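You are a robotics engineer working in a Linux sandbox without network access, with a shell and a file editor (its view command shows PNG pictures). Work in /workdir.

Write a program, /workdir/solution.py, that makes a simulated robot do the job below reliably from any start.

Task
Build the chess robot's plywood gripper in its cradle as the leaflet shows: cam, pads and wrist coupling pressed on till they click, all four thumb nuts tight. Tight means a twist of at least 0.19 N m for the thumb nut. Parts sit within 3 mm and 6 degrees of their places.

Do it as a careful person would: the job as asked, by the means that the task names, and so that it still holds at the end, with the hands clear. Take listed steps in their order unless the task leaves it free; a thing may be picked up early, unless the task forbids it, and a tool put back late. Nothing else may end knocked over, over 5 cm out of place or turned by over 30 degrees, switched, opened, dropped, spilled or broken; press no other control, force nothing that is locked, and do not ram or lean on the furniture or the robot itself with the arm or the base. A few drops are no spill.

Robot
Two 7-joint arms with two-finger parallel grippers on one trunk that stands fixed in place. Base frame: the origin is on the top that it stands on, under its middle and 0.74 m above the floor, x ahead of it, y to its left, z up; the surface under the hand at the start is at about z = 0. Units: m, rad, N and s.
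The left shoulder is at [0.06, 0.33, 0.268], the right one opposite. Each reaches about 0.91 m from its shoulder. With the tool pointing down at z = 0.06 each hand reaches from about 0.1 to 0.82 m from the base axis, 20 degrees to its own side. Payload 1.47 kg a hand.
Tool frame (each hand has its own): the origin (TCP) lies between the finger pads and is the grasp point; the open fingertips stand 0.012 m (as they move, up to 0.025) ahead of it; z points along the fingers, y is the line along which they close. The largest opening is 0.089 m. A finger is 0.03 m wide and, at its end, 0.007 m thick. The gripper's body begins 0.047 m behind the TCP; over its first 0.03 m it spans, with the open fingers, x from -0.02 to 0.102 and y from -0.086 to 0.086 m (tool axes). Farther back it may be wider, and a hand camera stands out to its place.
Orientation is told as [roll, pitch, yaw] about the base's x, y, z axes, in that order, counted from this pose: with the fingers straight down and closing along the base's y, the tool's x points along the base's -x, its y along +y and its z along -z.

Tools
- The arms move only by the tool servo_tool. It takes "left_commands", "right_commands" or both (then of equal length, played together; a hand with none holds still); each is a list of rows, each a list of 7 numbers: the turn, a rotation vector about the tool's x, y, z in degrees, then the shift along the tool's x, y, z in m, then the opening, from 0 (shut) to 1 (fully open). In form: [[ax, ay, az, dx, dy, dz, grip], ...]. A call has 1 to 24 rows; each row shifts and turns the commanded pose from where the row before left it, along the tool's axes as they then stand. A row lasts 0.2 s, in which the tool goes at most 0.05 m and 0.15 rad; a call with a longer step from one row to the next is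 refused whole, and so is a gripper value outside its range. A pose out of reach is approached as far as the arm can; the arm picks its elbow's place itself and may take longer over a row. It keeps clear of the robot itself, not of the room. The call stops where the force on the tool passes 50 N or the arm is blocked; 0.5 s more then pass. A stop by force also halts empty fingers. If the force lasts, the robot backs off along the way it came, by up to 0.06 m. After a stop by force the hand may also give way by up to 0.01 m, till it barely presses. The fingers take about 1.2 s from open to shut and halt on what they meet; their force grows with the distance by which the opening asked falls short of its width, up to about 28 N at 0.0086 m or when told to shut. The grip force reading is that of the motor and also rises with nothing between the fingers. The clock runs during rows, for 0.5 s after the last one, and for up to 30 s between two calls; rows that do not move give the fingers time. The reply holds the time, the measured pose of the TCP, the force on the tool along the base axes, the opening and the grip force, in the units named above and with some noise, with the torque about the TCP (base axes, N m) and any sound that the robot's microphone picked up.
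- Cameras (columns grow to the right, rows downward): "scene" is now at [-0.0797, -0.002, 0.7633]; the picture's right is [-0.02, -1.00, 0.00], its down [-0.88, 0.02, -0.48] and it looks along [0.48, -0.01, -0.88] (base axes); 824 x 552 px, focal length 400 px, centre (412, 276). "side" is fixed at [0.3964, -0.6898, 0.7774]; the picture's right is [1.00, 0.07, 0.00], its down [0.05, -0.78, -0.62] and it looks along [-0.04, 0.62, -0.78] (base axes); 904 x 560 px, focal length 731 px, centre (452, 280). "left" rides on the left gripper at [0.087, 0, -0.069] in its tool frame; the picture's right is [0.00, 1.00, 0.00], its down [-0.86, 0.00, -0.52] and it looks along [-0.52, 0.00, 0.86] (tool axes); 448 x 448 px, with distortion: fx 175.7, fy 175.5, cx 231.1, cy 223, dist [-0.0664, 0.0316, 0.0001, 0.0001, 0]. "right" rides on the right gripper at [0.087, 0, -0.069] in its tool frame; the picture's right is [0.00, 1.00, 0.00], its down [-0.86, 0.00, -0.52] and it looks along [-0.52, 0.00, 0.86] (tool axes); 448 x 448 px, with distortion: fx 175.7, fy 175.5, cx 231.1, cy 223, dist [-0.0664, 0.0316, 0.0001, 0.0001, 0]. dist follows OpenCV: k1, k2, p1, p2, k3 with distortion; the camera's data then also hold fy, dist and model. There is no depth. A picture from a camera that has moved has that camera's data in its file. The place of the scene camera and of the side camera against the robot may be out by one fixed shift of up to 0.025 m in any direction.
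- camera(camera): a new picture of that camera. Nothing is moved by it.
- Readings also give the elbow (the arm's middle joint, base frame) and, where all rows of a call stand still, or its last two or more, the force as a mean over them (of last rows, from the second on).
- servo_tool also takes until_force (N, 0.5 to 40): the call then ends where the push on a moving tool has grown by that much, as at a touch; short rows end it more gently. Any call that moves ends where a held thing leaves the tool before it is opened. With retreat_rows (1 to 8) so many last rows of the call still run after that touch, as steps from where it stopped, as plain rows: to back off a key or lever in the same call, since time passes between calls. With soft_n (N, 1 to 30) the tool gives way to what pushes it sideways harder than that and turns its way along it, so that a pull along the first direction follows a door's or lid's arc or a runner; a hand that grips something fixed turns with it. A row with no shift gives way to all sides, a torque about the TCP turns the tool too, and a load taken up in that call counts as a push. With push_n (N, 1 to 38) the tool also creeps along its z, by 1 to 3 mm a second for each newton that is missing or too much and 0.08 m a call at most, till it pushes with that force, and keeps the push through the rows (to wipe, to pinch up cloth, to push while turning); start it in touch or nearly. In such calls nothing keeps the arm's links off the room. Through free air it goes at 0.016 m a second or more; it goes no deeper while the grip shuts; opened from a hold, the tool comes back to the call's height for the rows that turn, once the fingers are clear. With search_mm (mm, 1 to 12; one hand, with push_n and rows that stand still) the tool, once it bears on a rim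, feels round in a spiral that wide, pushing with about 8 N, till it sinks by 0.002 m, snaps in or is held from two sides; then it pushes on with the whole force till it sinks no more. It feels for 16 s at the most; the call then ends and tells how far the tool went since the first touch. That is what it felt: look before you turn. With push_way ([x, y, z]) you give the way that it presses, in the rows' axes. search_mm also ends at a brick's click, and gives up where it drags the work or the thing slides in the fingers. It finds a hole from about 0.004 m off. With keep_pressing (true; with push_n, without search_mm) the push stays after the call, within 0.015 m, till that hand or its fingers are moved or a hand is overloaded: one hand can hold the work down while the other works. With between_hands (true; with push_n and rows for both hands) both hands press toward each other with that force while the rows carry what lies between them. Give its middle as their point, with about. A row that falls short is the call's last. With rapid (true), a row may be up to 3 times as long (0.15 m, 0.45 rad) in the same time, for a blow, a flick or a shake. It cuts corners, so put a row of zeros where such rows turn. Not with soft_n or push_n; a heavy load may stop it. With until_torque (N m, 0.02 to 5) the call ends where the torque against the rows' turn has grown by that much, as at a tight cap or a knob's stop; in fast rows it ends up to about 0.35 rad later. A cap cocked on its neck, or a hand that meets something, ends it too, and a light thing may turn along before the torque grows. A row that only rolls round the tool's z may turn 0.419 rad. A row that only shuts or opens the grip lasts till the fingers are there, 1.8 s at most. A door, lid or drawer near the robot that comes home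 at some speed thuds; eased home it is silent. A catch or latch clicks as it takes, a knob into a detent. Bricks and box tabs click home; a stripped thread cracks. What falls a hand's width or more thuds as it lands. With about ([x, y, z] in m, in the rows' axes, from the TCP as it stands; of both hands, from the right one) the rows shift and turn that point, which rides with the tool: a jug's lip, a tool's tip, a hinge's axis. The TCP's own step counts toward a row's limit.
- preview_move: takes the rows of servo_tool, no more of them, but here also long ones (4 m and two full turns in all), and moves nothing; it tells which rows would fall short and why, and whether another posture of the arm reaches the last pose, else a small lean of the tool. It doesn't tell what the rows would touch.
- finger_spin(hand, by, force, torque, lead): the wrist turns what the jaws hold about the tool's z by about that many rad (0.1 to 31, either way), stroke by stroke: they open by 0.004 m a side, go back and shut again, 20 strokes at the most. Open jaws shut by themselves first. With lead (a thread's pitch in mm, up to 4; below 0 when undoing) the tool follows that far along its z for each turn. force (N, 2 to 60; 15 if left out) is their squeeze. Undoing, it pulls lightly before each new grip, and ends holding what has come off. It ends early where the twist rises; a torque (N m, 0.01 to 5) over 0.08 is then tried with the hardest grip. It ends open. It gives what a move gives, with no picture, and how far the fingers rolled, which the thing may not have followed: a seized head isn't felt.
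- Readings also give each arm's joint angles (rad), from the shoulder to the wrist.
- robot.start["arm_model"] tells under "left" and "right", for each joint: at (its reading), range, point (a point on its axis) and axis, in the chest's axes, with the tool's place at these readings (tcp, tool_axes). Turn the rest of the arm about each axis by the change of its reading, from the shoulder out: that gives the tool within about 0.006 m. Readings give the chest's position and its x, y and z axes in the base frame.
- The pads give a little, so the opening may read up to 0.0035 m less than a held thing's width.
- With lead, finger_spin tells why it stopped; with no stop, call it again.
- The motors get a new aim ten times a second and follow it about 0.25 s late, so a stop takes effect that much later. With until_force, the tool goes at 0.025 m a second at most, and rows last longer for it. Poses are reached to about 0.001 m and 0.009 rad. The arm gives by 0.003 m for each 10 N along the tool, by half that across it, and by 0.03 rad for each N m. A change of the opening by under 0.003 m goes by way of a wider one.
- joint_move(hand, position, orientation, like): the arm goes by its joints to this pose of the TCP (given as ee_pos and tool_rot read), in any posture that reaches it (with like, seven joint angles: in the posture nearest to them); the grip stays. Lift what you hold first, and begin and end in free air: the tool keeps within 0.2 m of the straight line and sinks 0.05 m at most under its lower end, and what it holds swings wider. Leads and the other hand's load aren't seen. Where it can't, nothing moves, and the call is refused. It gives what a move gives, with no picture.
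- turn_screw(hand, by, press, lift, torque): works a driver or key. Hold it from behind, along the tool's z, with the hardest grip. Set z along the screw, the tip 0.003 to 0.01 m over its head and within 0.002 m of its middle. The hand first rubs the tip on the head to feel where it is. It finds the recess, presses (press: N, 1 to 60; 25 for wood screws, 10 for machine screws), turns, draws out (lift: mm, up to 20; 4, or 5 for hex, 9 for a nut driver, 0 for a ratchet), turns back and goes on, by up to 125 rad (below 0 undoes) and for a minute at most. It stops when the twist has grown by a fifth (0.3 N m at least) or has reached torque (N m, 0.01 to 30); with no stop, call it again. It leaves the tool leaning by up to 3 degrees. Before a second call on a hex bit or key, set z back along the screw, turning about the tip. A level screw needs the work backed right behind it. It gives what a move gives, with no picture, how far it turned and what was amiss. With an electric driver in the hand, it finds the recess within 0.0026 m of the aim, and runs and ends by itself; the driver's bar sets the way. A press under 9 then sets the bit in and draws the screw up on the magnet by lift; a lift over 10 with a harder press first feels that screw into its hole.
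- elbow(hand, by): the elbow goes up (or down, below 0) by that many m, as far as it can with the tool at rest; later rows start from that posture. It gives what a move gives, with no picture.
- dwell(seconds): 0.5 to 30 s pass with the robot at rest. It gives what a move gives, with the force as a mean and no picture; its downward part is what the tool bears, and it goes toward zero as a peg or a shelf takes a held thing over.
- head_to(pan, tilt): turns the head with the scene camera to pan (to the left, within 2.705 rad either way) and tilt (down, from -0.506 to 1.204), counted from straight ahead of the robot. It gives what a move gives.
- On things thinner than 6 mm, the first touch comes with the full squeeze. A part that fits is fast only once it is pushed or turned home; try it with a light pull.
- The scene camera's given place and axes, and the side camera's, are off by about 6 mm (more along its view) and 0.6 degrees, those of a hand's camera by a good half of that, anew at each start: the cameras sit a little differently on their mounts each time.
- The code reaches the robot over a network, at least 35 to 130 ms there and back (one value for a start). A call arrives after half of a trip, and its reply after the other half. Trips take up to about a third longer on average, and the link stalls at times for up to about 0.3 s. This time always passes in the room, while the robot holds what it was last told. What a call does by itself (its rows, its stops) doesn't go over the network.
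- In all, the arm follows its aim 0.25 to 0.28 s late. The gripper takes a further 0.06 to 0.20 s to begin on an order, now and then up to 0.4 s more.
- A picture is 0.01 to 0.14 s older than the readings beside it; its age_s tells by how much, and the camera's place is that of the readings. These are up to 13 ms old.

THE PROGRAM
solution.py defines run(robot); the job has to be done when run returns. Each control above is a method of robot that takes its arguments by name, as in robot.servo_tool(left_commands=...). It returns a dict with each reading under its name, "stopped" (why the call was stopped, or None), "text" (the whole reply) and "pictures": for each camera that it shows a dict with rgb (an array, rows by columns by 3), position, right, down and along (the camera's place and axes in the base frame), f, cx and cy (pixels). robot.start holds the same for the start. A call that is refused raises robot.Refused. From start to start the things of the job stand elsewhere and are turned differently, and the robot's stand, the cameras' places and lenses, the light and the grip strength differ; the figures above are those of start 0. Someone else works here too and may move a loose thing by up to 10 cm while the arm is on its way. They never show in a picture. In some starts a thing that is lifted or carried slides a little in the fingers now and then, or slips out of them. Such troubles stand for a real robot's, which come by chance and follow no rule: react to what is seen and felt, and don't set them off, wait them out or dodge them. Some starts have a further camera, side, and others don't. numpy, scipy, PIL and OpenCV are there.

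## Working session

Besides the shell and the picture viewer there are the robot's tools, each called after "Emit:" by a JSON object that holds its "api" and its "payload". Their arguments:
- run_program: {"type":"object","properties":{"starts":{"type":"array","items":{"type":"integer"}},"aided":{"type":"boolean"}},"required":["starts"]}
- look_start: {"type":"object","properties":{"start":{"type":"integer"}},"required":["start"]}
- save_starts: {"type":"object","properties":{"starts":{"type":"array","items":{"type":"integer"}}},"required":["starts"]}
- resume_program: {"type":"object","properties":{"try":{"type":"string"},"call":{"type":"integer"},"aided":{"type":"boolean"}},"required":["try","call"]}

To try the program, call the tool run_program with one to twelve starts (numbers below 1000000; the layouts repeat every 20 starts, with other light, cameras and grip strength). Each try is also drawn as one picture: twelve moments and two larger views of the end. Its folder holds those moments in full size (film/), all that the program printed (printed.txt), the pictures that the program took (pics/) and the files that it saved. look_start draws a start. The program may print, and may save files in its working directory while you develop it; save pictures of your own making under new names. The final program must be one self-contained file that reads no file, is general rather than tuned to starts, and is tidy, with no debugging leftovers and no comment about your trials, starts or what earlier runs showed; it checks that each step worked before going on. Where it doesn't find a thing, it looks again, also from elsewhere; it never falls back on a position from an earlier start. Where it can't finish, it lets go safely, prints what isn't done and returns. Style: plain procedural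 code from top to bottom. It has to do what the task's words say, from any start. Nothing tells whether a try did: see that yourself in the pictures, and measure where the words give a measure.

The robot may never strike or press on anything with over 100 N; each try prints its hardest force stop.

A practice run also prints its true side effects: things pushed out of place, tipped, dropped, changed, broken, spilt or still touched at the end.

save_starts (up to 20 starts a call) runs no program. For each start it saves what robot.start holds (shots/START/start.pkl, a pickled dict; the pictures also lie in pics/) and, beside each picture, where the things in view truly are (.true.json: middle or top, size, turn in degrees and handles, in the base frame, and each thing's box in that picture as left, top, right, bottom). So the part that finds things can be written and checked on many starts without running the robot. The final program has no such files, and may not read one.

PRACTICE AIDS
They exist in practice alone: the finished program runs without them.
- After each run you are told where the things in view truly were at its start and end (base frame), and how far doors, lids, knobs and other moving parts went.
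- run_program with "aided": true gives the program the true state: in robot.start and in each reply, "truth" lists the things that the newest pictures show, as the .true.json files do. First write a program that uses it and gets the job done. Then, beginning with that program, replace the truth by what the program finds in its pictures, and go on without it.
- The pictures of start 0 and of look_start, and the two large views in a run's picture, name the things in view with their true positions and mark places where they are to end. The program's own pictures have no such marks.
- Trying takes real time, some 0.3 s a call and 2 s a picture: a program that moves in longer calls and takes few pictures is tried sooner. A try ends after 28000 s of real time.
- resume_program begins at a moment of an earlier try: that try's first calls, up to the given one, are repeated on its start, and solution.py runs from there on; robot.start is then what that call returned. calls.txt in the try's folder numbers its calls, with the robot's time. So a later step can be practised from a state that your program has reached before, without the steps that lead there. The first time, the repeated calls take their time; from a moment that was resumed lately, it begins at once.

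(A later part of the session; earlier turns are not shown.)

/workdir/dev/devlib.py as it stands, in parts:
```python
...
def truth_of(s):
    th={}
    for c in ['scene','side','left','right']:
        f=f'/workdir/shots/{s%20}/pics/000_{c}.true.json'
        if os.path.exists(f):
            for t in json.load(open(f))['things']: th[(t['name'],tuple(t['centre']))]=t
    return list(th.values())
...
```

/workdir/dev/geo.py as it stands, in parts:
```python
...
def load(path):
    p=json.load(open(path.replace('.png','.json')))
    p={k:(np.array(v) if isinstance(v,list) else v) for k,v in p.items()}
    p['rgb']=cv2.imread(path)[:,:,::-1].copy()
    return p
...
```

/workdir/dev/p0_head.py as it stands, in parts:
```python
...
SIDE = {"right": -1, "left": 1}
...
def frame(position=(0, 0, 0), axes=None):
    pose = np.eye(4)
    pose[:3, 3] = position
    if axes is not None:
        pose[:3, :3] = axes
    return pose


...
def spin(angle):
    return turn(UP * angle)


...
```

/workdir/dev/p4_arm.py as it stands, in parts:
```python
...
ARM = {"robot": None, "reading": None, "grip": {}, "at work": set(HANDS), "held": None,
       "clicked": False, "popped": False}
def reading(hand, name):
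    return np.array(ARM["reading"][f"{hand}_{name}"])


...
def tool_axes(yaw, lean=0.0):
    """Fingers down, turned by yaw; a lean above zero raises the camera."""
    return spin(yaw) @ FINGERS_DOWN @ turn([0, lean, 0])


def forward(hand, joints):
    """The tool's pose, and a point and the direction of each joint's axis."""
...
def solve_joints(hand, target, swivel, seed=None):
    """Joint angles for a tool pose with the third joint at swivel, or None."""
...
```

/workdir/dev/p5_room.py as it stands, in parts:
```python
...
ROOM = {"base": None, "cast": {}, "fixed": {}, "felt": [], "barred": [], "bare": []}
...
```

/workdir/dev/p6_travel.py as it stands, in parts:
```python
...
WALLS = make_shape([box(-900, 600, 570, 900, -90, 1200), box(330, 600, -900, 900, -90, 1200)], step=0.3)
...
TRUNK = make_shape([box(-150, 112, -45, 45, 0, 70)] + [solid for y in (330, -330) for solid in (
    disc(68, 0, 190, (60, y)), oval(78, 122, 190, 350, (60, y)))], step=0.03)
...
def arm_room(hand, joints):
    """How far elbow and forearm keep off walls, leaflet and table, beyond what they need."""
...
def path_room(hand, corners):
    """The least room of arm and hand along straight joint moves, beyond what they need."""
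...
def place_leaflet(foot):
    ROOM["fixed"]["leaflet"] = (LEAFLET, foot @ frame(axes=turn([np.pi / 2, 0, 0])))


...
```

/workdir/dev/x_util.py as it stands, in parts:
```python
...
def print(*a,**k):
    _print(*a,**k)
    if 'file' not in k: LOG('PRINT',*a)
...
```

```bash
cd /workdir/dev; cat p6_travel.py p5_room.py
```

```text
# ---------------------------------------------------------------- free space and travel

TRAVEL_HEIGHT = 0.2
TABLE = make_shape([box(-300, 900, -900, 900, -90, 0)], step=0.3)
WALLS = make_shape([box(-900, 600, 570, 900, -90, 1200), box(330, 600, -900, 900, -90, 1200)], step=0.3)
TRAYS = make_shape([box(-215, 215, -700, -416, -14, 15), box(-210, 210, -700, -460, 15, 35)], step=0.01)
TRAY_RIM = make_shape([box(-212, 212, -423, -418, -14, 14)] + [box(x - 9, x + 9, -700, -418, -14, 14) for x in (-203, 3, 203)], step=0.01)
LEAFLET = make_shape([prism([(-3, 0), (131, 285), (200, 285), (200, 0)], -223, 223)], step=0.02)
TRUNK = make_shape([box(-150, 112, -45, 45, 0, 70)] + [solid for y in (330, -330) for solid in (
    disc(68, 0, 190, (60, y)), oval(78, 122, 190, 350, (60, y)))], step=0.03)


def obstacles(without=None, ground=True):
    """Shapes and poses of all that stands about but one thing, with or without table and mat."""
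    fixed = [entry for name, entry in ROOM["fixed"].items() if ground or name not in ("table", "mat")]
    return fixed + ROOM["felt"] + [(SHAPES[thing["kind"]], thing["pose"]) for thing in THINGS if thing is not without]


def is_clear(shape, pose, margin, without=None):
    return all(gap_between(shape, pose, *obstacle) >= margin for obstacle in obstacles(without))


def arm_room(hand, joints):
    """How far elbow and forearm keep off walls, leaflet and table, beyond what they need."""
    _, points, axes = forward(hand, joints)
    links = np.array([points[3] + 0.11 * axes[3], points[3] - 0.11 * axes[3], points[4]])
    gaps = [depth_outside(shape["solids"], apply(inverse(pose), links)).min()
            for shape, pose in (ROOM["fixed"]["walls"], ROOM["fixed"]["leaflet"])]
    return min(min(gaps) - 0.085, links[:, 2].min() - 0.14)


def line_between(start, end):
    count = int(np.linalg.norm(end[:3, 3] - start[:3, 3]) / 0.06) + 1
    vector = turn_of(start[:3, :3].T @ end[:3, :3])
    return [frame(start[:3, 3] + share * (end[:3, 3] - start[:3, 3]), start[:3, :3] @ turn(share * vector))
            for share in np.arange(1, count + 1) / count]


def out_of_reach(hand, tool):
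    """Notes a pose that a hand does not get to, so that it is not tried again."""
    ROOM["barred"].append((hand, tool))
    return Trouble(f"the {hand} hand does not get there")


def posture(hand, poses):
    """Joint angles at the first pose from which the arm passes through the others with room, or None."""
    for (other, tool), pose in itertools.product(ROOM["barred"], poses):
        if other == hand and gap(tool, pose) < 0.02 and np.abs(tool - pose).max() < 0.5:
            return None
    line = [poses[0]] + [pose for pair in zip(poses, poses[1:]) for pose in line_between(*pair)]
    for swivel in (0, 0.3, -0.3, 0.6, -0.6, 0.9, -0.9):
        chain = [None]
        for pose in line:
            chain.append(solve_joints(hand, pose, swivel, chain[-1]))
            if chain[-1] is None or arm_room(hand, chain[-1]) < 0:
                break
        else:
            return chain[1]
    return None


def station_over(tool):
    """A pose at travel height, well off the arms' columns, from which the tool is reached in a line."""
    station = raised(tool, max(0, TRAVEL_HEIGHT - tool[2, 3]))
    for hand in HANDS:
        outward = (station[:3, 3] - shoulder(hand)) * [1, 1, 0]
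        station = shifted(station, unit(outward) * max(0, 0.25 - np.linalg.norm(outward)))
    return station


def path_room(hand, corners):
    """The least room of arm and hand along straight joint moves, beyond what they need."""
    moving, least = [(hand_at(reading(hand, "opening")), frame())], 1.0
    if ARM["held"] and ARM["held"]["hand"] == hand:
        moving.append((SHAPES[ARM["held"]["thing"]["kind"]], ARM["held"]["in tool"]))
    for start, end in zip(corners, corners[1:]):
        for share in np.linspace(0, 1, int(np.abs(end - start).max() / 0.25) + 3)[1:-1]:
            joints = start + share * (end - start)
            tool = forward(hand, joints)[0]
            gaps = [gap_between(shape, tool @ offset, *ROOM["fixed"][name])
                    for shape, offset in moving for name in ("walls", "leaflet", "trunk")]
            least = min(least, arm_room(hand, joints), min(gaps) - 0.01, tool[2, 3] - TRAVEL_HEIGHT + 0.035)
    return least


def joint_line(hand, goal, target):
    """Goes to the goal's joint angles in pieces so short that the arm keeps to the straight joint path."""
    start = reading(hand, "joint angles")
    upright = min(start[3], goal[3]) < 1.6 and min(start[1], goal[1]) < -0.7
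    count = int(np.abs(goal - start)[:6].max() / (0.35 if upright else 1.0)) + 1
    for piece in range(1, count + 1):
        joints = start + (goal - start) * piece / count
        move_joints(hand, target if piece == count and target is not None else forward(hand, joints)[0], joints)


def travel(hand, goal, target=None):
    """Takes the arm to these joint angles, directly or by way of a high pose over the middle; False where it can't."""
    middle = frame([0.34, SIDE[hand] * 0.16, 0.33], tool_axes(0))
    hub = solve_joints(hand, middle @ frame(axes=spin(SIDE[hand] * 2.5)), 0)
    here = reading(hand, "joint angles")
    routes = [[goal], [np.r_[hub[:6], (here[6] + goal[6]) / 2], goal],
              [np.r_[hub[:6], here[6]], np.r_[hub[:6], goal[6]], goal]]
    if path_room(hand, [here, goal]) < 0:
        routes.sort(key=lambda route: -min(path_room(hand, [here, *route]), 0))
    for route in routes:
        try:
            for joints in route:
                joint_line(hand, joints, target if joints is goal else None)
            return True
        except ARM["robot"].Refused:
            continue
    return False


def rise(hand):
    """Lifts the tool to travel height."""
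    for _ in range(3):
        station = station_over(tool_pose(hand))
        if gap(station, tool_pose(hand)) < 5 * MM or move(hand, station):
            return
        check_hold()
    raise Trouble(f"the {hand} hand is stuck")


def stow(hand):
    """Raises an arm over its own column, out of the other's way."""
    if hand in ARM["at work"]:
        postures = [np.array([outward, -0.9, 0, 1.4, 0, 1.5, 0]) for outward in (0, -0.15, -0.3)]
        goal = max(postures, key=lambda joints: min(arm_room(hand, joints), 0))
        rise(hand)
        for _ in range(2):
            if np.abs(reading(hand, "joint angles") - goal).max() > 0.2 and not travel(hand, goal):
                raise Trouble(f"the {hand} arm does not get out of the way")
        ARM["at work"].remove(hand)


def go_to(hand, tool, then=(), opening=None):
    """Brings the tool to a pose from above, in a posture that also suits the poses that follow."""
    station = station_over(tool)
    joints = posture(hand, [station, tool, *then])
    if joints is None:
        raise Trouble(f"the {hand} arm does not reach")
    stow(HANDS[1 - HANDS.index(hand)])
    ARM["at work"].add(hand)
    rise(hand)
    if opening is not None and abs(opening - ARM["grip"][hand] * WIDEST) > MM:
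        set_opening(hand, opening)
    if travel(hand, joints, station) and not np.allclose(station, tool):
        move(hand, tool, 0.025, rest=1)
    check_hold()
    if gap(tool_pose(hand), tool) > 6 * MM:
        raise out_of_reach(hand, tool)


def can_go(hand, tool, opening, margin=0.01, then=()):
    shape = hand_at(opening)
    poses = [station_over(tool), tool]
    return posture(hand, [*poses, *then]) is not None and all(is_clear(shape, pose, margin) for pose in poses)


def viewpoint(target, distance, yaw, lean, row):
    """The tool pose that shows the target in the middle column of the picture, at this row."""
    axes = tool_axes(yaw, lean)
    angle = np.radians(31.15) - np.arctan((223 - row) / 175.5)
    return frame(target - axes @ (CAMERA + distance * np.array([-np.sin(angle), 0, np.cos(angle)])), axes)


def views_from(hand, tools):
    """Pictures from these poses, each drawn toward the middle as far as need be."""
    views = []
    for tool in tools:
        inward = np.array([0.38, 0, 0.25]) - tool[:3, 3]
        for nearer in (shifted(tool, inward * share) for share in (0, 0.06, 0.12, 0.2, 0.3)):
            if can_go(hand, nearer, WIDEST):
                go_to(hand, nearer, opening=WIDEST)
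                views.append(take_view(hand))
                break
    return views


def place_room(base):
    """Sets the zones to keep off about the base plate's pose."""
    ROOM["base"] = base
    THINGS[:] = [{"kind": "plate", "pose": base, "seat": base, "step": 0, "sure": 1.0}]
    ROOM["fixed"].update(table=(TABLE, frame()), mat=(MAT, base), cradle=(CRADLE, base), trays=(TRAYS, base),
                         trunk=(TRUNK, frame()), walls=(WALLS, base))


def place_leaflet(foot):
    ROOM["fixed"]["leaflet"] = (LEAFLET, foot @ frame(axes=turn([np.pi / 2, 0, 0])))


def survey_views(hand, shift=0.0):
    """Pictures of this hand's half of the table, from both sides."""
    side, base = SIDE[hand], ROOM["base"]
    spots = [(30, 110, 90), (30, 240, 90), (30, 370, 90), (-120, 370, 90), (-140, 240, 90), (-150, 110, 90),
             (-120, 190, 10), (-100, 330, 35), (20, 360, 180), (-130, 120, 180), (-150, 90, -90), (-110, 330, -90),
             (30, 330, -90)]
    return views_from(hand, [frame(apply(base, [x * MM + shift, (side * y + 15) * MM + shift, 0.165]),
                                   tool_axes(np.radians(side * yaw), 0.1)) for x, y, yaw in spots])


def calibration_views(hand):
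    target = apply(ROOM["base"], [-0.01, 0, 0.026])
    return views_from(hand, [viewpoint(target, 0.22, np.radians(SIDE[hand] * yaw), np.radians(lean), row)
                             for yaw, lean, row in ((10, -10, 120), (270, -25, 170), (180, 5, 110), (90, -35, 150))])


def find_mat():
    """Looks down from high up, keeping well off the wall, till the mat with the cradle is found."""
    ROOM["fixed"].update(trunk=(TRUNK, frame()), walls=(WALLS, frame([0.4, -0.09, 0])))
    place_leaflet(frame([0.5, 0, 0]))
    views = []
    for x, height in ((0.38, 0.33), (0.32, 0.4), (0.44, 0.4)):
        views += views_from("right", [frame([x, y, height], tool_axes(-0.3)) for y in (-0.14, 0.1)])
        base = find_base(views)
        if base is not None:
            return base
    raise Trouble("the mat with the cradle is not to be seen")


# ---------------------------------------------------------------- the room: mat, base plate, leaflet

ROOM = {"base": None, "cast": {}, "fixed": {}, "felt": [], "barred": [], "bare": []}
THINGS = []  # the parts that lie about or sit in the assembly: kind, pose, how sure, and step if built
MAT = make_shape([box(-200, 100, -380, 380, -14, 0)], step=12 * MM)
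PALETTE = {  # logarithms of red and of blue over green, counted from the mean of mat and table
    "ground": [(-0.05, -0.175), (0, 0), (0.05, 0.175)],
    "orange": [(0.9, -0.8), (0.75, -0.52), (1.1, -0.7)],
    "red": [(1.2, -0.08), (0.85, -0.03)],
    "brass": [(0.47, -0.66), (0.5, -1.0), (0.15, -0.7)],
    "blue": [(-0.17, 0.48), (0, 0.41)],
    "wood": [(0.35, -0.26), (0.44, -0.36)],
    "grey": [(0.27, 0), (0.3, -0.07)],
}
COLOURS = [*PALETTE, "white"]


def chroma(rgb):
    logs = np.log(rgb + 4)
    return logs[..., ::2] - logs[..., 1:2]


def grid(low, high, step):
    return np.stack(np.meshgrid(*[np.arange(a, b + 1e-9, step) for a, b in zip(low, high)], indexing="ij"), -1)


def clear_pixels(view, pixels):
    """Which pixels lie in the picture and off the open fingers."""
    across, down = pixels[..., 0], pixels[..., 1]
    between = np.abs(across - view["centre"][0]) < 50
    return (across > 3) & (across < 444) & (down > 3) & (down < np.where(between, 350, 250))


def plan_chroma(views, points):
    """The middling chroma of points over the views; not a number where none shows them."""
    layers = []
    for view in views:
        pixels = project(view, points)
        layers.append(np.where(clear_pixels(view, pixels)[..., None], chroma(sample(view["rgb"], pixels)), np.nan))
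    layers = np.sort(layers, axis=0)
    middle = np.sum(~np.isnan(layers), axis=0, keepdims=True) // 2
    return np.take_along_axis(layers, middle, axis=0)[0]


def largest_patch(mask):
    labels, _ = ndimage.label(mask)
    return labels == np.argmax(np.bincount(labels.ravel(), mask.ravel()))


def find_base(views):
    """The base plate's pose from the green mat that carries its cradle, or None."""
    points = grid((0.08, -0.6, MAT_TOP), (0.7, 0.6, MAT_TOP), 3 * MM)[:, :, 0]
    colours = plan_chroma(views, points)
    green = largest_patch(ndimage.binary_opening(np.all(colours < -0.08, axis=2), iterations=2))
    middle, (long, short), angle = cv2.minAreaRect(points[green][:, :2].astype(np.float32))
    if abs(max(long, short) - 0.76) > 0.05 or abs(min(long, short) - 0.3) > 0.05:
        return None
    yaw = wrap(2 * np.radians(angle + (90 if long > short else 0))) / 2
    pose = frame([*middle, MAT_TOP], spin(yaw)) @ frame([50 * MM, 0, 0])
    return fit(MAT, pose, views, [10 * MM, 10 * MM, 1e-5, 1e-5, 1e-5, 0.02], (10, 8, 6, 4))


def calibrate(views, rough):
    """Finds one camera's place on its mount, and the base plate's pose, from views all round the plate."""
    spread = [8 * MM, 8 * MM, 1e-5, 1e-5, 1e-5, 0.02]
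    for x, y in sorted(itertools.product((0, 8, -8, 16, -16), repeat=2), key=np.linalg.norm):
        MOUNT[views[0]["hand"]][:] = 0
        base = fit(BASE, shifted(rough, [x * MM, y * MM, 0]), views, spread, (9, 8, 6, 5, 4, 3), calibrate=True)
        base = fit(BASE, base, views, spread, (3, 2, 1.5, 1.5), calibrate=True)
        if agreement(BASE, base, views) > 0.52:
            return base
    raise Trouble("the base plate is not to be made out")


def learn_colours(hand, views):
    """Notes the chroma halfway between mat and table as this hand's camera sees them."""
    mat = apply(ROOM["base"], grid((-0.19, -0.37, 0), (0.09, 0.37, 0), 0.01))
    table = apply(ROOM["base"], grid((-0.28, -0.25, -MAT_TOP), (-0.21, 0.25, -MAT_TOP), 0.01))
    chromas = [np.nanmedian(plan_chroma(views, points.reshape(-1, 3)), axis=0) for points in (mat, table)]
    ROOM["cast"][hand] = np.mean(chromas, 0).astype(np.float32)


@functools.cache
def palette_table():
    """The number of the nearest colour for chromas from -2 to 2 in steps of 0.02."""
    chromas = grid((-2, -2), (2, 2), 0.02)[:, :, None]
    return np.argmin([dot(chromas - shades, chromas - shades).min(2) for shades in PALETTE.values()], 0)


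def sort_colours(views):
    """Gives each view a map with the number of each pixel's colour; grey far brighter than the ground is white."""
    for view in views:
        cells = np.clip((chroma(view["rgb"]) - ROOM["cast"][view["hand"]] + 2.01) / 0.02, 0, 200).astype(int)
        colours = palette_table()[cells[..., 0], cells[..., 1]].astype(np.uint8)
        ground, light = (colours == 0) + np.float32(0.01), view["rgb"][..., 1]
        usual = cv2.blur(light * ground, (41, 41)) / cv2.blur(ground, (41, 41))
        colours[(colours == COLOURS.index("grey")) & (light > 1.2 * usual)] = COLOURS.index("white")
        view["colours"] = colours


def explain(views, shape, pose, colours):
    """Takes the pixels of these colours within a known shape's outline out of the vote."""
    numbers = [COLOURS.index(colour) for colour in colours]
    for view in views:
        outline = np.zeros_like(view["colours"])
        for wire in shape["wires"]:
            points = apply(pose, wire)
            points = points[apply(inverse(camera_pose(view)), points)[:, 2] > 0.02]
            if len(points):
                hull = cv2.convexHull(np.rint(project(view, points)).astype(np.int32))
                cv2.fillConvexPoly(outline, hull, 1)
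                cv2.polylines(outline, [hull], True, 1, 3)
        view["colours"][(outline > 0) & np.isin(view["colours"], numbers)] = len(COLOURS)


def votes(views, points):
    """For each colour of the palette, the share of the near views that show it at each point."""
    flat = points.reshape(-1, 3)
    counts = np.zeros((len(COLOURS) + 1, len(flat)), np.float32)
    for view in views:
        sight = flat - view["told"][:3, 3]
        near = np.flatnonzero(dot(sight, sight) < 0.37 ** 2)
        pixels = np.rint(project(view, flat[near])).astype(int)
        seen = clear_pixels(view, pixels)
        counts[view["colours"][pixels[seen, 1], pixels[seen, 0]], near[seen]] += 1
    return (counts[:-1] / np.maximum(counts[:-1].sum(0), 2.5)).reshape((-1,) + points.shape[:-1])


def share_of(colours, views, points):
    return votes(views, points)[[COLOURS.index(colour) for colour in colours]].sum(0)


def floor_height(points):
    """The height of mat, trays or table under the points."""
    x, y, _ = np.moveaxis(apply(inverse(ROOM["base"]), points), -1, 0)
    return MAT_TOP * ((np.abs(x + 0.05) < 0.15) & (np.abs(y) < 0.38)) + 28 * MM * ((np.abs(x) < 0.21) & (y < -0.417))


def find_leaflet(views):
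    """The pose of the middle of the leaflet's foot, behind the mat."""
    points = apply(ROOM["base"], grid((0.102, -0.5, -MAT_TOP), (0.24, 0.5, -MAT_TOP), 2 * MM)[:, :, 0])
    card = largest_patch(ndimage.binary_opening(share_of(COLOURS[1:], views, points) > 0.6, np.ones((15, 25))))
    columns = np.flatnonzero(card.any(0))
    foot = points[card.argmax(0)[columns], columns]
    foot = foot[np.abs(foot[:, 0] - np.median(foot[:, 0])) < 0.025]
    along_x, along_y, x, y = cv2.fitLine(foot[:, :2].astype(np.float32), cv2.DIST_L1, 0, 0.01, 0.001)[:, 0]
    middle = (foot[0, 1] + foot[-1, 1]) / 2
    return frame([x + (middle - y) * along_x / along_y, middle, 0], spin(-np.arctan(along_x / along_y)))
```

```bash
cd /workdir/dev; cat devlib.py | head -40; cat ../runs/032_start56/printed.txt | head; ls ../runs/032_start56 ../runs/032_start56/*/; for d in ../runs/032_*; do echo $d; grep -B4 "does not get there" $d/log.txt | cut -c1-330; done
```

```text
import pickle,glob,os,sys
for f in sorted(glob.glob('/workdir/dev/p[0-9]*.py')): exec(compile(open(f).read(),f,'exec'))
np.set_printoptions(precision=4,suppress=True,linewidth=200)
R0=np.diag([-1.,1,-1])
def loadview(f):
    r=pickle.load(open(f,'rb'));(h,p),=r['pictures'].items();s=r['state']
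    v=make_view(h,p,frame(s[h+'_ee_pos'],Rotation.from_euler('xyz',s[h+'_tool_rot']).as_matrix()@R0),s[h+'_opening']);v['raw']=p['rgb'];v['truth']=r.get('truth');v['name']=os.path.basename(f)[:-4];return v
def overlay(view,items,centre=None,half=60,scale=4,gamma=0.7,blockers=()):
    c=project(view,np.array(centre if centre is not None else items[0][1][:3,3]))
    n=int(2*half*scale);A=np.array([[-scale,0,n/2+scale*c[0]],[0,-scale,n/2+scale*c[1]]],float)
    a=cv2.warpAffine(view.get('raw',view['rgb']),A,(n,n),flags=cv2.INTER_CUBIC)[:,:,::-1]
    a=np.ascontiguousarray((255*(np.clip(a,0,255)/255)**gamma).astype(np.uint8))
    for shape,pose in items:
        i=visible_edges(shape,pose,view,blockers)
        for u in project(view,apply(pose,shape['point'][i]))@A[:,:2].T+A[:,2]:
            if np.abs(u).max()<1e4: cv2.circle(a,(int(round(u[0])),int(round(u[1]))),1 if scale>2.5 else 0,(255,0,255),-1)
    return a
def sheet(ims,cols,path='/tmp/m.png'):
    ims=list(ims)
    while len(ims)%cols: ims.append(ims[0]*0)
    cv2.imwrite(path,np.vstack([np.hstack(ims[i:i+cols]) for i in range(0,len(ims),cols)]))
def fit_params(build,par,groups,spread,reaches=(4,3,3,2,2,1.5,1.5,1.5,1.5),calibrate=False,psd=2.0):
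    """groups: list of [pose, views]; fits named params + poses."""
    names=list(par);x=np.array([par[n] for n in names],float)+1e-3*np.sin(np.arange(len(names))+1);x0=x.copy();n=len(x);G=len(groups)
    sp=np.r_[[psd]*n,np.tile(spread,G),[5e-3 if calibrate else 1e-9]*3,[0.01 if calibrate else 1e-9]*3];ch=np.zeros(len(sp))
    for reach in reaches:
        sh=build(dict(zip(names,x)));D=[]
        for k in range(n):
            y=x.copy();y[k]+=1e-5;D.append((build(dict(zip(names,y)))['point']-sh['point'])/1e-5)
        D=np.array(D);J=[];O=[];W=[]
        for g,(pose,views) in enumerate(groups):
            for v in views:
                i=visible_edges(sh,pose,v)
                if not len(i): continue
                r,o,w=edge_equations(sh,pose,v,i,reach);j=np.zeros((len(i),len(sp)))
                j[:,:n]=np.sum((D[:,i]@pose[:3,:3].T)*r[:,:3],2).T;j[:,n+6*g:n+6*g+6]=r[:,:6];j[:,-6:]=r[:,6:]
                J.append(j);O.append(o);W.append(w)
        s=robust_step(np.vstack(J),np.concatenate(O),np.concatenate(W),reach,sp,ch);ch+=s;x+=s[:n]
        for g in range(G):
            d=s[n+6*g:n+6*g+6];p=groups[g][0];groups[g][0]=frame(p[:3,3]+d[:3],turn(d[3:])@p[:3,:3])
Stopped, as the left arm was stopped on its way.  Not done: plate, servo, cam, bush, bush, left finger, right finger, collar, collar, pad, pad, spacer, spacer, spacer, spacer, cover, nut, nut, nut, nut, coupling.
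../runs/032_start56:
calls.txt
film
film.png
log.txt
pics
printed.txt
solution.py

../runs/032_start56/film/:
00_0s.png
01_0s.png
02_0s.png
03_0s.png
04_0s.png
05_0s.png
06_4s.png
07_4s.png
08_4s.png
09_4s.png
10_4s.png
11_4s.png

../runs/032_start56/pics/:
000_left.json
000_left.png
000_right.json
000_right.png
000_scene.json
000_scene.png
000_side.json
000_side.png
../runs/032_start50
1072.2  124 truth [('cover plate', [421.0, -24.0, 84.0], -180.0, 0)] [('plywood finger', [376.0, 0.0, 61.0], -88.0, 0), ('plywood finger', [377.0, -50.0, 61.0], -89.0, 0), ('grip pad', [304.0, -49.0, 68.0], -52.0, 0), ('grip pad', [303.0, -4.0, 68.0], 132.0, 0)]
1072.2  124 ==== step 16 nut round 29 calls 676
1072.2  139 resettle nut left part [ 172.7 -337.4    0.    -0.    -0.    -0. ] z [-0.  0.  1.] to [-0.  0.  1.] tool [ 173.9 -336.1   29.7  154.9   64.1  -32.9] in tool [  10.5    0.    27.8 -154.9  -64.2   32.9] place [370.  175.8  43.8 -40.6 151.2   8.6] drop 0.00011694609642676435 0.016
1098.2  139   ! ["left hand out of reach, approached as far as the arm can: row 8 (row 8: the arm would meet the robot's body; short by 0.011 m and 0.0 rad)"]
1098.2  139 PRINT Trying again, as the left hand does not get there.
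1098.2  139 ==== step 16 nut round 30 calls 681
1099.3  162 resettle nut right part [ 172.7 -337.4    0.    -0.    -0.    -0. ] z [-0.  0.  1.] to [-0.  0.  1.] tool [ 174.3 -336.5   30.8  160.    42.8  -45.9] in tool [  14.8    0.    27.1 -159.9  -42.9   45.9] place [ 430.9 -204.8   44.8  -75.5  130.6   21.6] drop 0.0 0.016
1142.4  162   ! ["right hand out of reach, approached as far as the arm can: row 8 (row 8: the arm would meet the robot's body; short by 0.008 m and 0.0 rad)"]
1142.4  162 PRINT Trying again, as the right hand does not get there.
../runs/032_start51
 521.9  100 truth [('oval cam', [442.0, -24.0, 56.0], 90.0, 0)] 
 521.9  100 ==== step 3 bush round 11 calls 342
 521.9  101 fit bush left part [343.8 290.   14.    0.   -0.   -0.2] tool [343.8 290.   55.    0.3 180.    0. ] seat tool [401.7  -0.9  64.   23.5 178.5   0. ] 0.016
 534.4  101 refit bush [-0.2  0.  -0.  -0.  -0.   0.1] 0.66 0.67 67
 538.0  101 PRINT Trying again, as the left hand does not get there.
--
 568.2  103 found bush [343.5 290.   14.    0.   -0.    0.2] tilt 0 0.75
 568.2  103 ==== step 3 bush round 13 calls 371
 568.2  104 fit bush left part [389.7 350.1  14.    0.   -0.   -0. ] tool [389.7 350.1  55.    0.1 180.    0. ] seat tool [401.7  -0.9  64.   23.5 178.5   0. ] 0.016
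 577.0  104 refit bush [-0.  0. -0. -0. -0. -0.] 0.65 0.65 73
 580.6  104 PRINT Trying again, as the left hand does not get there.
--
1282.1  152 searched [ 0.3  1.2 -0.5 -0.4 -0.4  0.1]
1284.1  152 refit nut [-0.4  0.8 -0.  -0.  -0.   0. ] 0.44 0.78 135
1284.1  152 truth [('thumb nut', [466.0, 22.0, 90.0], 20.0, 0)] [('plywood finger', [376.0, 1.0, 61.0], -89.0, 0), ('plywood finger', [376.0, -50.0, 61.0], -88.0, 0), ('grip pad', [303.0, -2.0, 68.0], 37.0, 0), ('grip pad', [303.0, -50.0, 68.0], -79.0, 0)]
1284.1  152 ==== step 16 nut round 34 calls 792
1288.4  152 PRINT Trying again, as the right hand does not get there.
../runs/032_start52
../runs/032_start53
../runs/032_start54
 880.3  121 found collar [ 400.8 -257.3   14.    -0.     0.    -0.1] tilt 0 0.71
 880.3  121 ==== step 8 collar round 20 calls 530
 880.3  122 fit collar right part [ 400.8 -257.3   14.    -0.     0.    -0.1] tool [ 400.8 -257.3   41.   -23.7 -178.4    0. ] seat tool [ 350.5    1.1   88.5   23.5 -178.5    0. ] 0.016
 890.0  122 refit collar [ 0.6  0.3 -0.  -0.   0.   0. ] 0.61 0.72 92
 893.6  122 PRINT Trying again, as the right hand does not get there.
--
1096.9  139 refit plate [-0.3 -0.4 -0.   0.  -0.   0.1] 0.65 0.72 113
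1096.9  139 refit pad [ 0.7  7.3  0.  -0.   0.  -0. ] 0.32 0.79 113
1096.9  139 refit pad [ 1.  3.  0.  0.  0. -0.] 0.32 0.73 113
1096.9  139 pads [array([0.4, 6.1]), array([0.7, 1.8])] [('grip pad', [253.0, 56.0, 68.0], 56.0, 0), ('grip pad', [253.0, 4.0, 68.0], -87.0, 0)]
1105.2  139 PRINT Trying again, as the right hand does not get there.
../runs/032_start55
../runs/032_start56
../runs/032_start57
 481.0   74 ==== step 6 right finger round 11 calls 324
 497.4   75 REFUSED left [-1.1618 -1.501   0.9     2.7466  0.8246  1.5576 -2.6908] it found no way there; nothing moved
 502.1   75 REFUSED left [-1.1618 -1.501   0.9     2.7466  0.8246  1.5576 -2.6908] it found no way there; nothing moved
 510.6   75 REFUSED left [-1.1618 -1.501   0.9     2.7466  0.8246  1.5576 -2.6908] it found no way there; nothing moved
 510.6   75 PRINT Trying again, as the left hand does not get there.
--
 966.0  110 ==== step 16 nut round 26 calls 616
 966.0  120 resettle nut left part [ 163.7 -302.     0.     0.     0.    -0. ] z [ 0. -0.  1.] to [ 0. -0.  1.] tool [ 166.2 -302.    28.8 -178.2    0.    25.1] in tool [   5.5    0.    28.3 -178.2   -0.    25.1] place [369.2 193.7  43.  -42.4 158.9   6. ] drop 0.00021289136268290654 0.016
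 995.6  120 refit nut [ 0.5 -0.1 -0.   0.  -0.  -0.3] 0.7 0.78 106
 997.5  120   ! ["left hand out of reach, approached as far as the arm can: row 5 (row 5: the arm would meet the robot's body; short by 0.004 m and 0.0 rad)"]
 997.5  120 PRINT Trying again, as the left hand does not get there.
../runs/032_start58
../runs/032_start59
1279.7  147 touched [-0.1  0.3 -0.3 -0.1 -0.1 -0.1]
1282.1  147 refit nut [-0.1  0.  -0.   0.  -0.   0. ] 0.58 0.58 131
1282.1  147 truth [('thumb nut', [238.0, -176.0, 21.0], -123.0, 0)] [('plywood finger', [377.0, 1.0, 61.0], -91.0, 0), ('plywood finger', [377.0, -50.0, 61.0], -90.0, 0), ('grip pad', [304.0, -48.0, 68.0], 98.0, 0), ('grip pad', [304.0, 0.0, 68.0], -33.0, 0)]
1282.1  147 ==== step 16 nut round 34 calls 765
1286.8  147 PRINT Trying again, as the left hand does not get there.
../runs/032_start63
1495.9  182 touched [ 0.4 -0.1 -0.3 -0.2  0.2  0.1]
1498.1  182 refit nut [-0.3 -0.4 -0.   0.  -0.  -0. ] 0.53 0.65 143
1498.1  182 truth [('thumb nut', [467.0, 20.0, 84.0], -12.0, 0)] [('plywood finger', [377.0, 2.0, 61.0], -90.0, 0), ('plywood finger', [376.0, -48.0, 61.0], -93.0, 0), ('grip pad', [303.0, -43.0, 68.0], -129.0, 0), ('grip pad', [303.0, 1.0, 68.0], -59.0, 0)]
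1498.1  182 ==== step 17 nut round 40 calls 910
1502.7  182 PRINT Trying again, as the left hand does not get there.
../runs/032_start64
```

Emit:
{"api": "save_starts", "payload": {"starts": [56]}}

```text
shots/56: start.pkl, pics/000_scene.true.json, pics/000_right.true.json, pics/000_left.true.json, pics/000_side.true.json
```

```bash
cd /workdir/dev; sed -n 40,80p devlib.py; cat > t60.py <<'E'
from devlib import *
s=pickle.load(open('/workdir/shots/56/start.pkl','rb'))
class R: start=s
ARM['robot']=R;ARM['reading']=s
print(s['left_ee_pos'],s['left_tool_rot'],s['left_joint angles'],s['left_elbow'],s['chest position'])
ROOM["fixed"].update(trunk=(TRUNK, frame()), walls=(WALLS, frame([0.4, -0.09, 0])))
place_leaflet(frame([0.5, 0, 0]))
h='left';here=reading(h,'joint angles')
postures = [np.array([outward, -0.9, 0, 1.4, 0, 1.5, 0]) for outward in (0, -0.15, -0.3)]
print([arm_room(h,j) for j in postures])
goal = max(postures, key=lambda joints: min(arm_room(h, joints), 0))
print(path_room(h,[here,goal]))
for sh in np.linspace(0,1,11):
    j=here+sh*(goal-here);T,p,a=forward(h,j);print(round(sh,1),j.round(2),T[:3,3],p[3],p[4],p[5],round(arm_room(h,j),3))
E
python3 t60.py
```

```text
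            d=s[n+6*g:n+6*g+6];p=groups[g][0];groups[g][0]=frame(p[:3,3]+d[:3],turn(d[3:])@p[:3,:3])
        MOUNT[groups[0][1][0]['hand']]+=s[-6:]
    par=dict(zip(names,x));sh=build(par)
    print({k:round(float(v),2) for k,v in par.items()})
    for pose,views in groups: print('  pose',pose[:3,3]*1000,np.degrees(turn_of(pose[:3,:3])),'agree',round(agreement(sh,pose,views),3))
    return sh,par
import json
def truth_of(s):
    th={}
    for c in ['scene','side','left','right']:
        f=f'/workdir/shots/{s%20}/pics/000_{c}.true.json'
        if os.path.exists(f):
            for t in json.load(open(f))['things']: th[(t['name'],tuple(t['centre']))]=t
    return list(th.values())
def survey_dir(s): return [d for d in sorted(glob.glob(f'/workdir/runs/02[345]_start{s}')) if os.path.exists(d+'/survey.pk')][-1]
STARTS=[20,21,22,23,24,25,6,27,28,29,30,31,32,33,34,35,37,18,39]
def load_survey(s):
    d=survey_dir(s);o=pickle.load(open(d+'/survey.pk','rb'));V=[];cal=d+'/cal2.pk';C={}
    if os.path.exists(cal): C=pickle.load(open(cal,'rb'))
    for h in HANDS:
        c,v=[[loadview(d+'/v%03d.pkl'%n) for n in ns] for ns in o[h][2:]]
        if h not in C:
            b=calibrate(c+[v[0],v[5]],o['rough']);C[h]=(b,MOUNT[h].copy());pickle.dump(C,open(cal,'wb'));print(s,h,b[:2,3],round(agreement(BASE,b,c),2))
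        MOUNT[h][:]=C[h][1];place_room(C[h][0]);learn_colours(h,v);V+=c+v
    T={}
    for v in V:
        for t in v['truth'] or []: T[(t['name'],tuple(np.round(t['centre'],2)))]=t
    return V,list(T.values())
def pp(T): return np.r_[T[:3,3]*1000,np.degrees(turn_of(T[:3,:3]))].round(1)
def LOG(*a): print(*a)
def DEBUG(*a): pass
def load_state(d,tag):
    o=pickle.load(open(f'/workdir/runs/{d}/state_{tag}.pk','rb'));THINGS[:]=o['THINGS'];ROOM.update(o['ROOM']);ARM.update(o['ARM'])
    for h in HANDS: MOUNT[h][:]=o['MOUNT'][h]
    class Rb: start=o['start']
    ARM['robot']=Rb;ARM['reading']=Rb.start;return o
def LV(d,n):
    v=loadview(f'/workdir/runs/{d}/v{n:03d}.pkl');v['n']=n;return v
PAL=np.array([(60,60,60),(0,128,255),(0,0,255),(0,255,255),(255,0,0),(100,170,200),(255,0,255),(255,255,255),(0,90,0)],np.uint8)
def colour_crop(v,p,half=45,scale=3.4):
    w=dict(v);w['raw']=PAL[v['colours']][...,::-1].copy();return overlay(w,[],centre=p,half=half,scale=scale,gamma=1)
[0.4575, 0.2753, 0.2617] [0.0, 0.0, 0.0] [0.567, -0.271, -0.389, 2.201, -0.11, 1.194, -2.909] [0.0471, 0.3617, 0.5663] [0.0002, -0.0, 0.268]
[np.float64(-0.04498759339995566), np.float64(-0.014330198360324606), np.float64(0.018108781908719188)]
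-0.08421654891964885
0.0 [ 0.57 -0.27 -0.39  2.2  -0.11  1.19 -2.91] [0.4578 0.2752 0.2623] [0.0443 0.3638 0.5634] [0.3838 0.2925 0.5091] [0.3838 0.2925 0.5091] -0.076
0.1 [ 0.48 -0.33 -0.35  2.12 -0.1   1.22 -2.62] [0.4729 0.2951 0.3199] [0.0247 0.3688 0.5611] [0.3719 0.3165 0.5566] [0.3719 0.3165 0.5566] -0.082
0.2 [ 0.39 -0.4  -0.31  2.04 -0.09  1.26 -2.33] [0.4788 0.318  0.3801] [0.0044 0.3706 0.5576] [0.3512 0.3395 0.6035] [0.3512 0.3395 0.6035] -0.084
0.3 [ 0.31 -0.46 -0.27  1.96 -0.08  1.29 -2.04] [0.4746 0.342  0.4414] [-0.0162  0.369   0.5531] [0.3216 0.3597 0.6486] [0.3216 0.3597 0.6486] -0.083
0.4 [ 0.22 -0.52 -0.23  1.88 -0.07  1.32 -1.75] [0.4602 0.3651 0.5026] [-0.0367  0.3641  0.5475] [0.2837 0.3753 0.6908] [0.2837 0.3753 0.6908] -0.078
0.5 [ 0.13 -0.59 -0.19  1.8  -0.06  1.35 -1.45] [0.4358 0.385  0.5623] [-0.0564  0.3559  0.5407] [0.2387 0.3848 0.729 ] [0.2387 0.3848 0.729 ] -0.07
0.6 [ 0.05 -0.65 -0.16  1.72 -0.04  1.38 -1.16] [0.4023 0.3998 0.6193] [-0.0749  0.3445  0.5329] [0.1877 0.3865 0.7623] [0.1877 0.3865 0.7623] -0.059
0.7 [-0.04 -0.71 -0.12  1.64 -0.03  1.41 -0.87] [0.3609 0.4076 0.6722] [-0.0917  0.33    0.5241] [0.1327 0.3795 0.7896] [0.1327 0.3795 0.7896] -0.044
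0.8 [-0.13 -0.77 -0.08  1.56 -0.02  1.44 -0.58] [0.3134 0.4069 0.7199] [-0.1064  0.3129  0.5142] [0.0756 0.3629 0.8103] [0.0756 0.3629 0.8103] -0.026
0.9 [-0.21 -0.84 -0.04  1.48 -0.01  1.47 -0.29] [0.2618 0.3966 0.7613] [-0.1186  0.2934  0.5032] [0.0186 0.3364 0.8236] [0.0186 0.3364 0.8236] -0.005
1.0 [-0.3 -0.9  0.   1.4  0.   1.5  0. ] [0.2086 0.3759 0.7953] [-0.1279  0.2718  0.4913] [-0.036   0.3003  0.8291] [-0.036   0.3003  0.8291] 0.018
```

View /workdir/runs/032_start56/film.png

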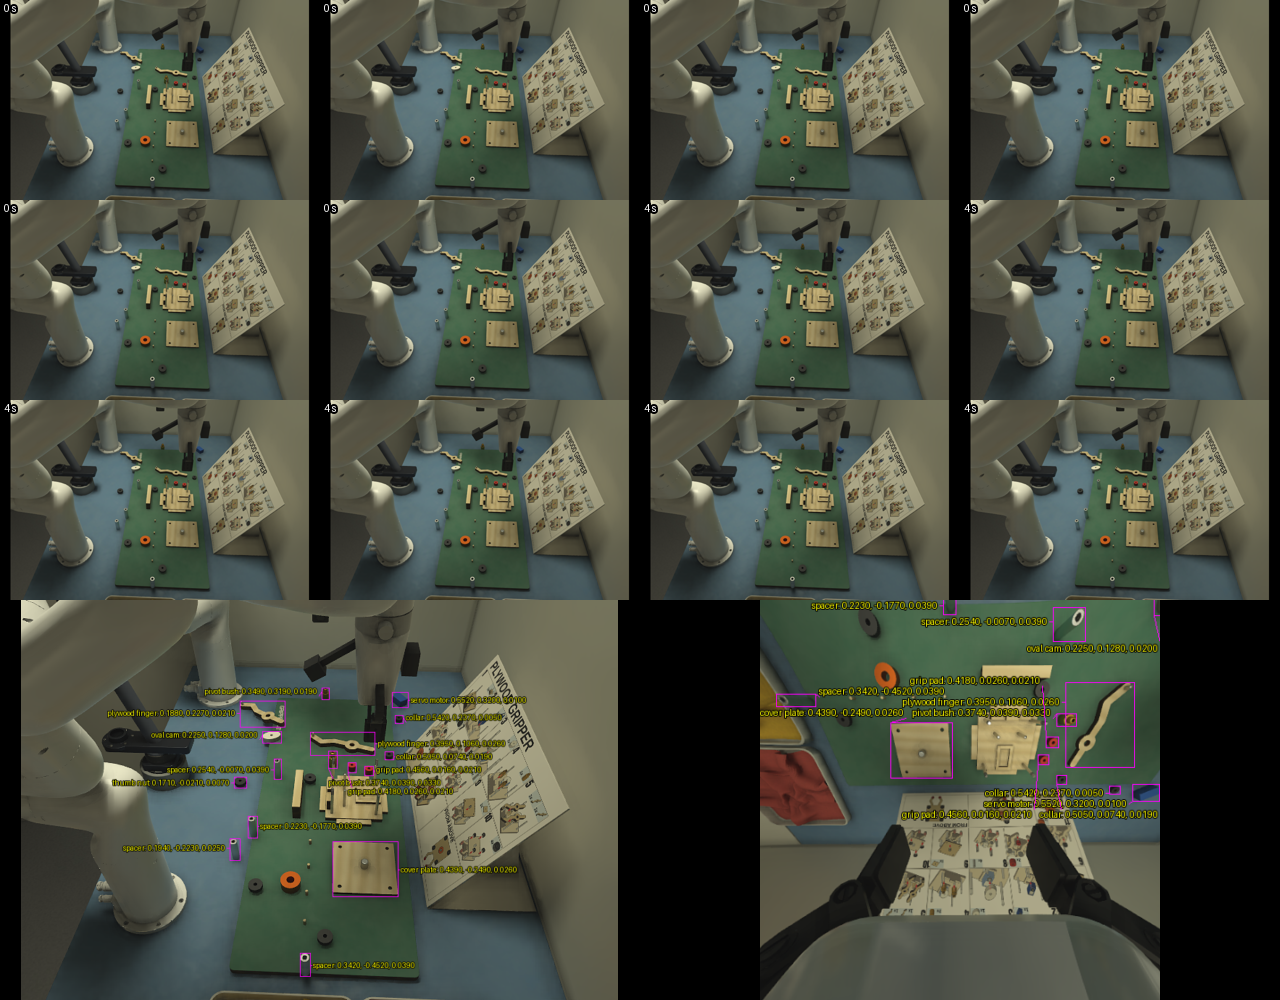

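```bash
cd /workdir/dev; cat >> t60.py <<'E'
hand=h
middle = frame([0.34, SIDE[hand] * 0.16, 0.33], tool_axes(0))
hub = solve_joints(hand, middle @ frame(axes=spin(SIDE[hand] * 2.5)), 0)
routes = [[goal], [np.r_[hub[:6], (here[6] + goal[6]) / 2], goal],
              [np.r_[hub[:6], here[6]], np.r_[hub[:6], goal[6]], goal]]
print(hub)
for r in routes:
    print('route',path_room(h,[here,*r]))
    for a,b in zip([here]+r,r):
        o=[]
        for sh in np.linspace(0,1,11):
            j=a+sh*(b-a);T,p,ax=forward(h,j);o.append(max((p[3]+0.11*ax[3])[1],(p[3]-0.11*ax[3])[1]))
        print(np.round(o,3),ax[3])
print(s['arm_model']['left'])
for k in range(20):
    q=pickle.load(open(f'/workdir/shots/{k}/start.pkl','rb'));R.start=q
    j=np.array(q['left_joint angles']);T,p,ax=forward(h,j)
    pl=[t for t in truth_of(k) if 'back plate' in t['name']]
    y=max((p[3]+0.11*ax[3])[1],(p[3]-0.11*ax[3])[1])
    print(k,j,round(y,3),pl and pl[0]['centre'],pl and round(pl[0]['centre'][1]+0.604-y,3))
E
python3 t60.py | tail -32
```

```text
1.0 [-0.3 -0.9  0.   1.4  0.   1.5  0. ] [0.2086 0.3759 0.7953] [-0.1279  0.2718  0.4913] [-0.036   0.3003  0.8291] [-0.036   0.3003  0.8291] 0.018
[ 0.5459 -0.515   0.      2.2288 -0.      1.4276  1.1875]
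route -0.08421654891964885
[0.471 0.477 0.479 0.478 0.473 0.465 0.454 0.439 0.421 0.4   0.377] [-0.2954  0.9554 -0.    ]
route -0.08216808237593969
[0.471 0.472 0.473 0.474 0.474 0.475 0.475 0.475 0.475 0.475 0.475] [ 0.5192  0.8546 -0.    ]
[0.475 0.477 0.476 0.473 0.467 0.458 0.446 0.432 0.416 0.397 0.377] [-0.2954  0.9554 -0.    ]
route -0.08138976737958363
[0.471 0.472 0.473 0.474 0.474 0.475 0.475 0.475 0.475 0.475 0.475] [ 0.5192  0.8546 -0.    ]
[0.475 0.475 0.475 0.475 0.475 0.475 0.475 0.475 0.475 0.475 0.475] [ 0.5192  0.8546 -0.    ]
[0.475 0.477 0.476 0.473 0.467 0.458 0.446 0.432 0.416 0.397 0.377] [-0.2954  0.9554 -0.    ]
{'at': [0.56793, -0.27018, -0.39008, 2.20121, -0.10926, 1.19311, -2.90999], 'range': [[-3.05433, 3.05433], [-2.02458, 2.05949], [-3.05433, 3.05433], [-0.05236, 3.15905], [-3.05433, 3.05433], [-1.65806, 3.10669], [-3.05433, 3.05433]], 'point': [[0.06, 0.33, 0.0], [0.06, 0.33, 0.0], [-0.0059, 0.3721, 0.2824], [0.0443, 0.3637, 0.2954], [0.3838, 0.2925, 0.2407], [0.3838, 0.2925, 0.2407], [0.4577, 0.2751, 0.1437]], 'axis': [[0.0, 0.0, -1.0], [0.5379, 0.843, 0.0], [0.2249, -0.1435, -0.9637], [0.1886, 0.9768, -0.1015], [-0.9048, 0.213, 0.3688], [0.2291, 0.9734, -0.0001], [0.0001, 0.0001, 1.0]], 'slides': [False, False, False, False, False, False, False], 'tcp': [0.4577, 0.2751, -0.0061], 'tool_axes': [[-1.0, -0.0005, 0.0001], [-0.0005, 1.0, -0.0001], [-0.0001, -0.0001, -1.0]]}
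0 [ 0.646 -0.429 -0.293  2.244 -0.126  1.312 -2.731] 0.489 [] []
1 [ 0.686 -0.571 -0.37   2.283 -0.199  1.401 -2.737] 0.519 [] []
2 [-0.744 -0.634  0.454  2.293  0.265  1.436  2.737] 0.32 [] []
3 [ 0.789 -0.574 -0.237  2.218 -0.129  1.484 -2.541] 0.512 [] []
4 [ 0.656 -0.627 -0.162  2.201 -0.096  1.562 -2.618] 0.511 [] []
5 [ 0.813 -0.572 -0.25   2.169 -0.134  1.531 -2.534] 0.513 [] []
6 [ 0.346 -0.454 -0.075  2.332 -0.035  1.264 -2.854] 0.467 [] []
7 [ 0.536 -0.497 -0.246  2.332 -0.122  1.297 -2.791] 0.493 [] []
8 [ 0.648 -0.422 -0.288  2.224 -0.12   1.326 -2.73 ] 0.488 [] []
9 [-1.141 -0.302  0.756  2.096  0.215  1.276  2.669] 0.368 [] []
10 [ 1.241 -0.337 -0.836  2.032 -0.253  1.347 -2.651] 0.499 [] []
11 [ 0.634 -0.469 -0.305  2.304 -0.143  1.292 -2.744] 0.497 [] []
12 [ 0.621 -0.586 -0.328  2.265 -0.18   1.44  -2.772] 0.516 [] []
13 [ 0.944 -0.445 -0.648  2.068 -0.265  1.442 -2.761] 0.52 [] []
14 [ 1.077 -0.628 -0.436  2.229 -0.251  1.497 -2.407] 0.539 [] []
15 [-0.773 -0.374  0.215  2.162  0.08   1.346  2.552] 0.373 [] []
16 [ 0.511 -0.473  0.002  2.225  0.     1.389 -2.628] 0.468 [] []
17 [ 1.194 -0.333 -0.787  2.004 -0.237  1.382 -2.662] 0.497 [] []
18 [ 1.426 -0.665 -0.897  2.29  -0.518  1.339 -2.363] 0.566 [] []
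19 [-0.913 -0.592  0.6    2.155  0.321  1.497  2.721] 0.307 [] []
```

```bash
cd /workdir/dev; cat > t61.py <<'E'
from devlib import *
class R: start=None
ARM['robot']=R
h='left'
for k in [56,16,6,10,0,1,14,18,2]:
    q=pickle.load(open(f'/workdir/shots/{k}/start.pkl','rb'));R.start=q
    j=np.array(q['left_joint angles']);T,p,ax=forward(h,j)
    o=[]
    for d in np.arange(-0.6,1.51,0.15):
        jj=solve_joints(h,T,j[2]+d,j)
        if jj is None: o.append(0);continue
        _,p,ax=forward(h,jj);o.append(max((p[3]+0.11*ax[3])[1],(p[3]-0.11*ax[3])[1]))
    print(k,j[2],np.round(o,3))
    o=[]
    for d in np.arange(-0.6,1.51,0.15):
        jj=j+[d,0,0,0,0,0,0]
        _,p,ax=forward(h,jj);o.append(max((p[3]+0.11*ax[3])[1],(p[3]-0.11*ax[3])[1]))
    print('   J1   ',np.round(o,3))
E
python3 t61.py
```

```text
56 -0.389 [0.548 0.52  0.5   0.484 0.    0.    0.    0.    0.    0.    0.    0.    0.    0.    0.   ]
   J1    [0.449 0.459 0.466 0.47  0.471 0.469 0.463 0.455 0.444 0.43  0.414 0.396 0.377 0.356 0.361]
16 0.002 [0.536 0.519 0.503 0.486 0.468 0.449 0.427 0.401 0.    0.    0.    0.    0.    0.    0.   ]
   J1    [0.432 0.445 0.456 0.463 0.468 0.47  0.468 0.464 0.456 0.446 0.433 0.418 0.431 0.445 0.456]
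6 -0.075 [0.553 0.529 0.507 0.487 0.467 0.    0.    0.    0.    0.    0.    0.    0.    0.    0.   ]
   J1    [0.418 0.434 0.447 0.459 0.467 0.472 0.474 0.473 0.468 0.461 0.45  0.437 0.422 0.417 0.43 ]
10 -0.836 [0.    0.    0.    0.522 0.499 0.484 0.472 0.461 0.452 0.444 0.435 0.    0.    0.    0.   ]
   J1    [0.504 0.509 0.51  0.507 0.499 0.488 0.474 0.456 0.435 0.412 0.387 0.361 0.348 0.352 0.357]
0 -0.293 [0.579 0.552 0.528 0.508 0.489 0.472 0.454 0.    0.    0.    0.    0.    0.    0.    0.   ]
   J1    [0.455 0.469 0.479 0.486 0.489 0.489 0.486 0.478 0.468 0.454 0.438 0.419 0.4   0.41  0.419]
1 -0.37 [0.    0.604 0.575 0.546 0.519 0.494 0.    0.    0.    0.    0.    0.    0.    0.    0.   ]
   J1    [0.464 0.483 0.499 0.511 0.519 0.523 0.523 0.518 0.509 0.496 0.479 0.459 0.436 0.442 0.447]
14 -0.436 [0.    0.    0.569 0.558 0.539 0.518 0.497 0.475 0.45  0.421 0.    0.    0.    0.    0.   ]
   J1    [0.517 0.529 0.537 0.54  0.539 0.532 0.522 0.506 0.487 0.465 0.449 0.453 0.453 0.452 0.447]
18 -0.897 [0.    0.    0.    0.    0.566 0.54  0.518 0.5   0.483 0.468 0.452 0.436 0.    0.    0.   ]
   J1    [0.568 0.576 0.578 0.575 0.566 0.552 0.533 0.509 0.482 0.45  0.417 0.405 0.397 0.387 0.375]
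2 0.454 [0.    0.    0.    0.36  0.32  0.27  0.192 0.    0.    0.    0.    0.    0.    0.    0.   ]
   J1    [0.253 0.268 0.285 0.302 0.32  0.339 0.357 0.375 0.391 0.406 0.42  0.431 0.441 0.447 0.452]
```

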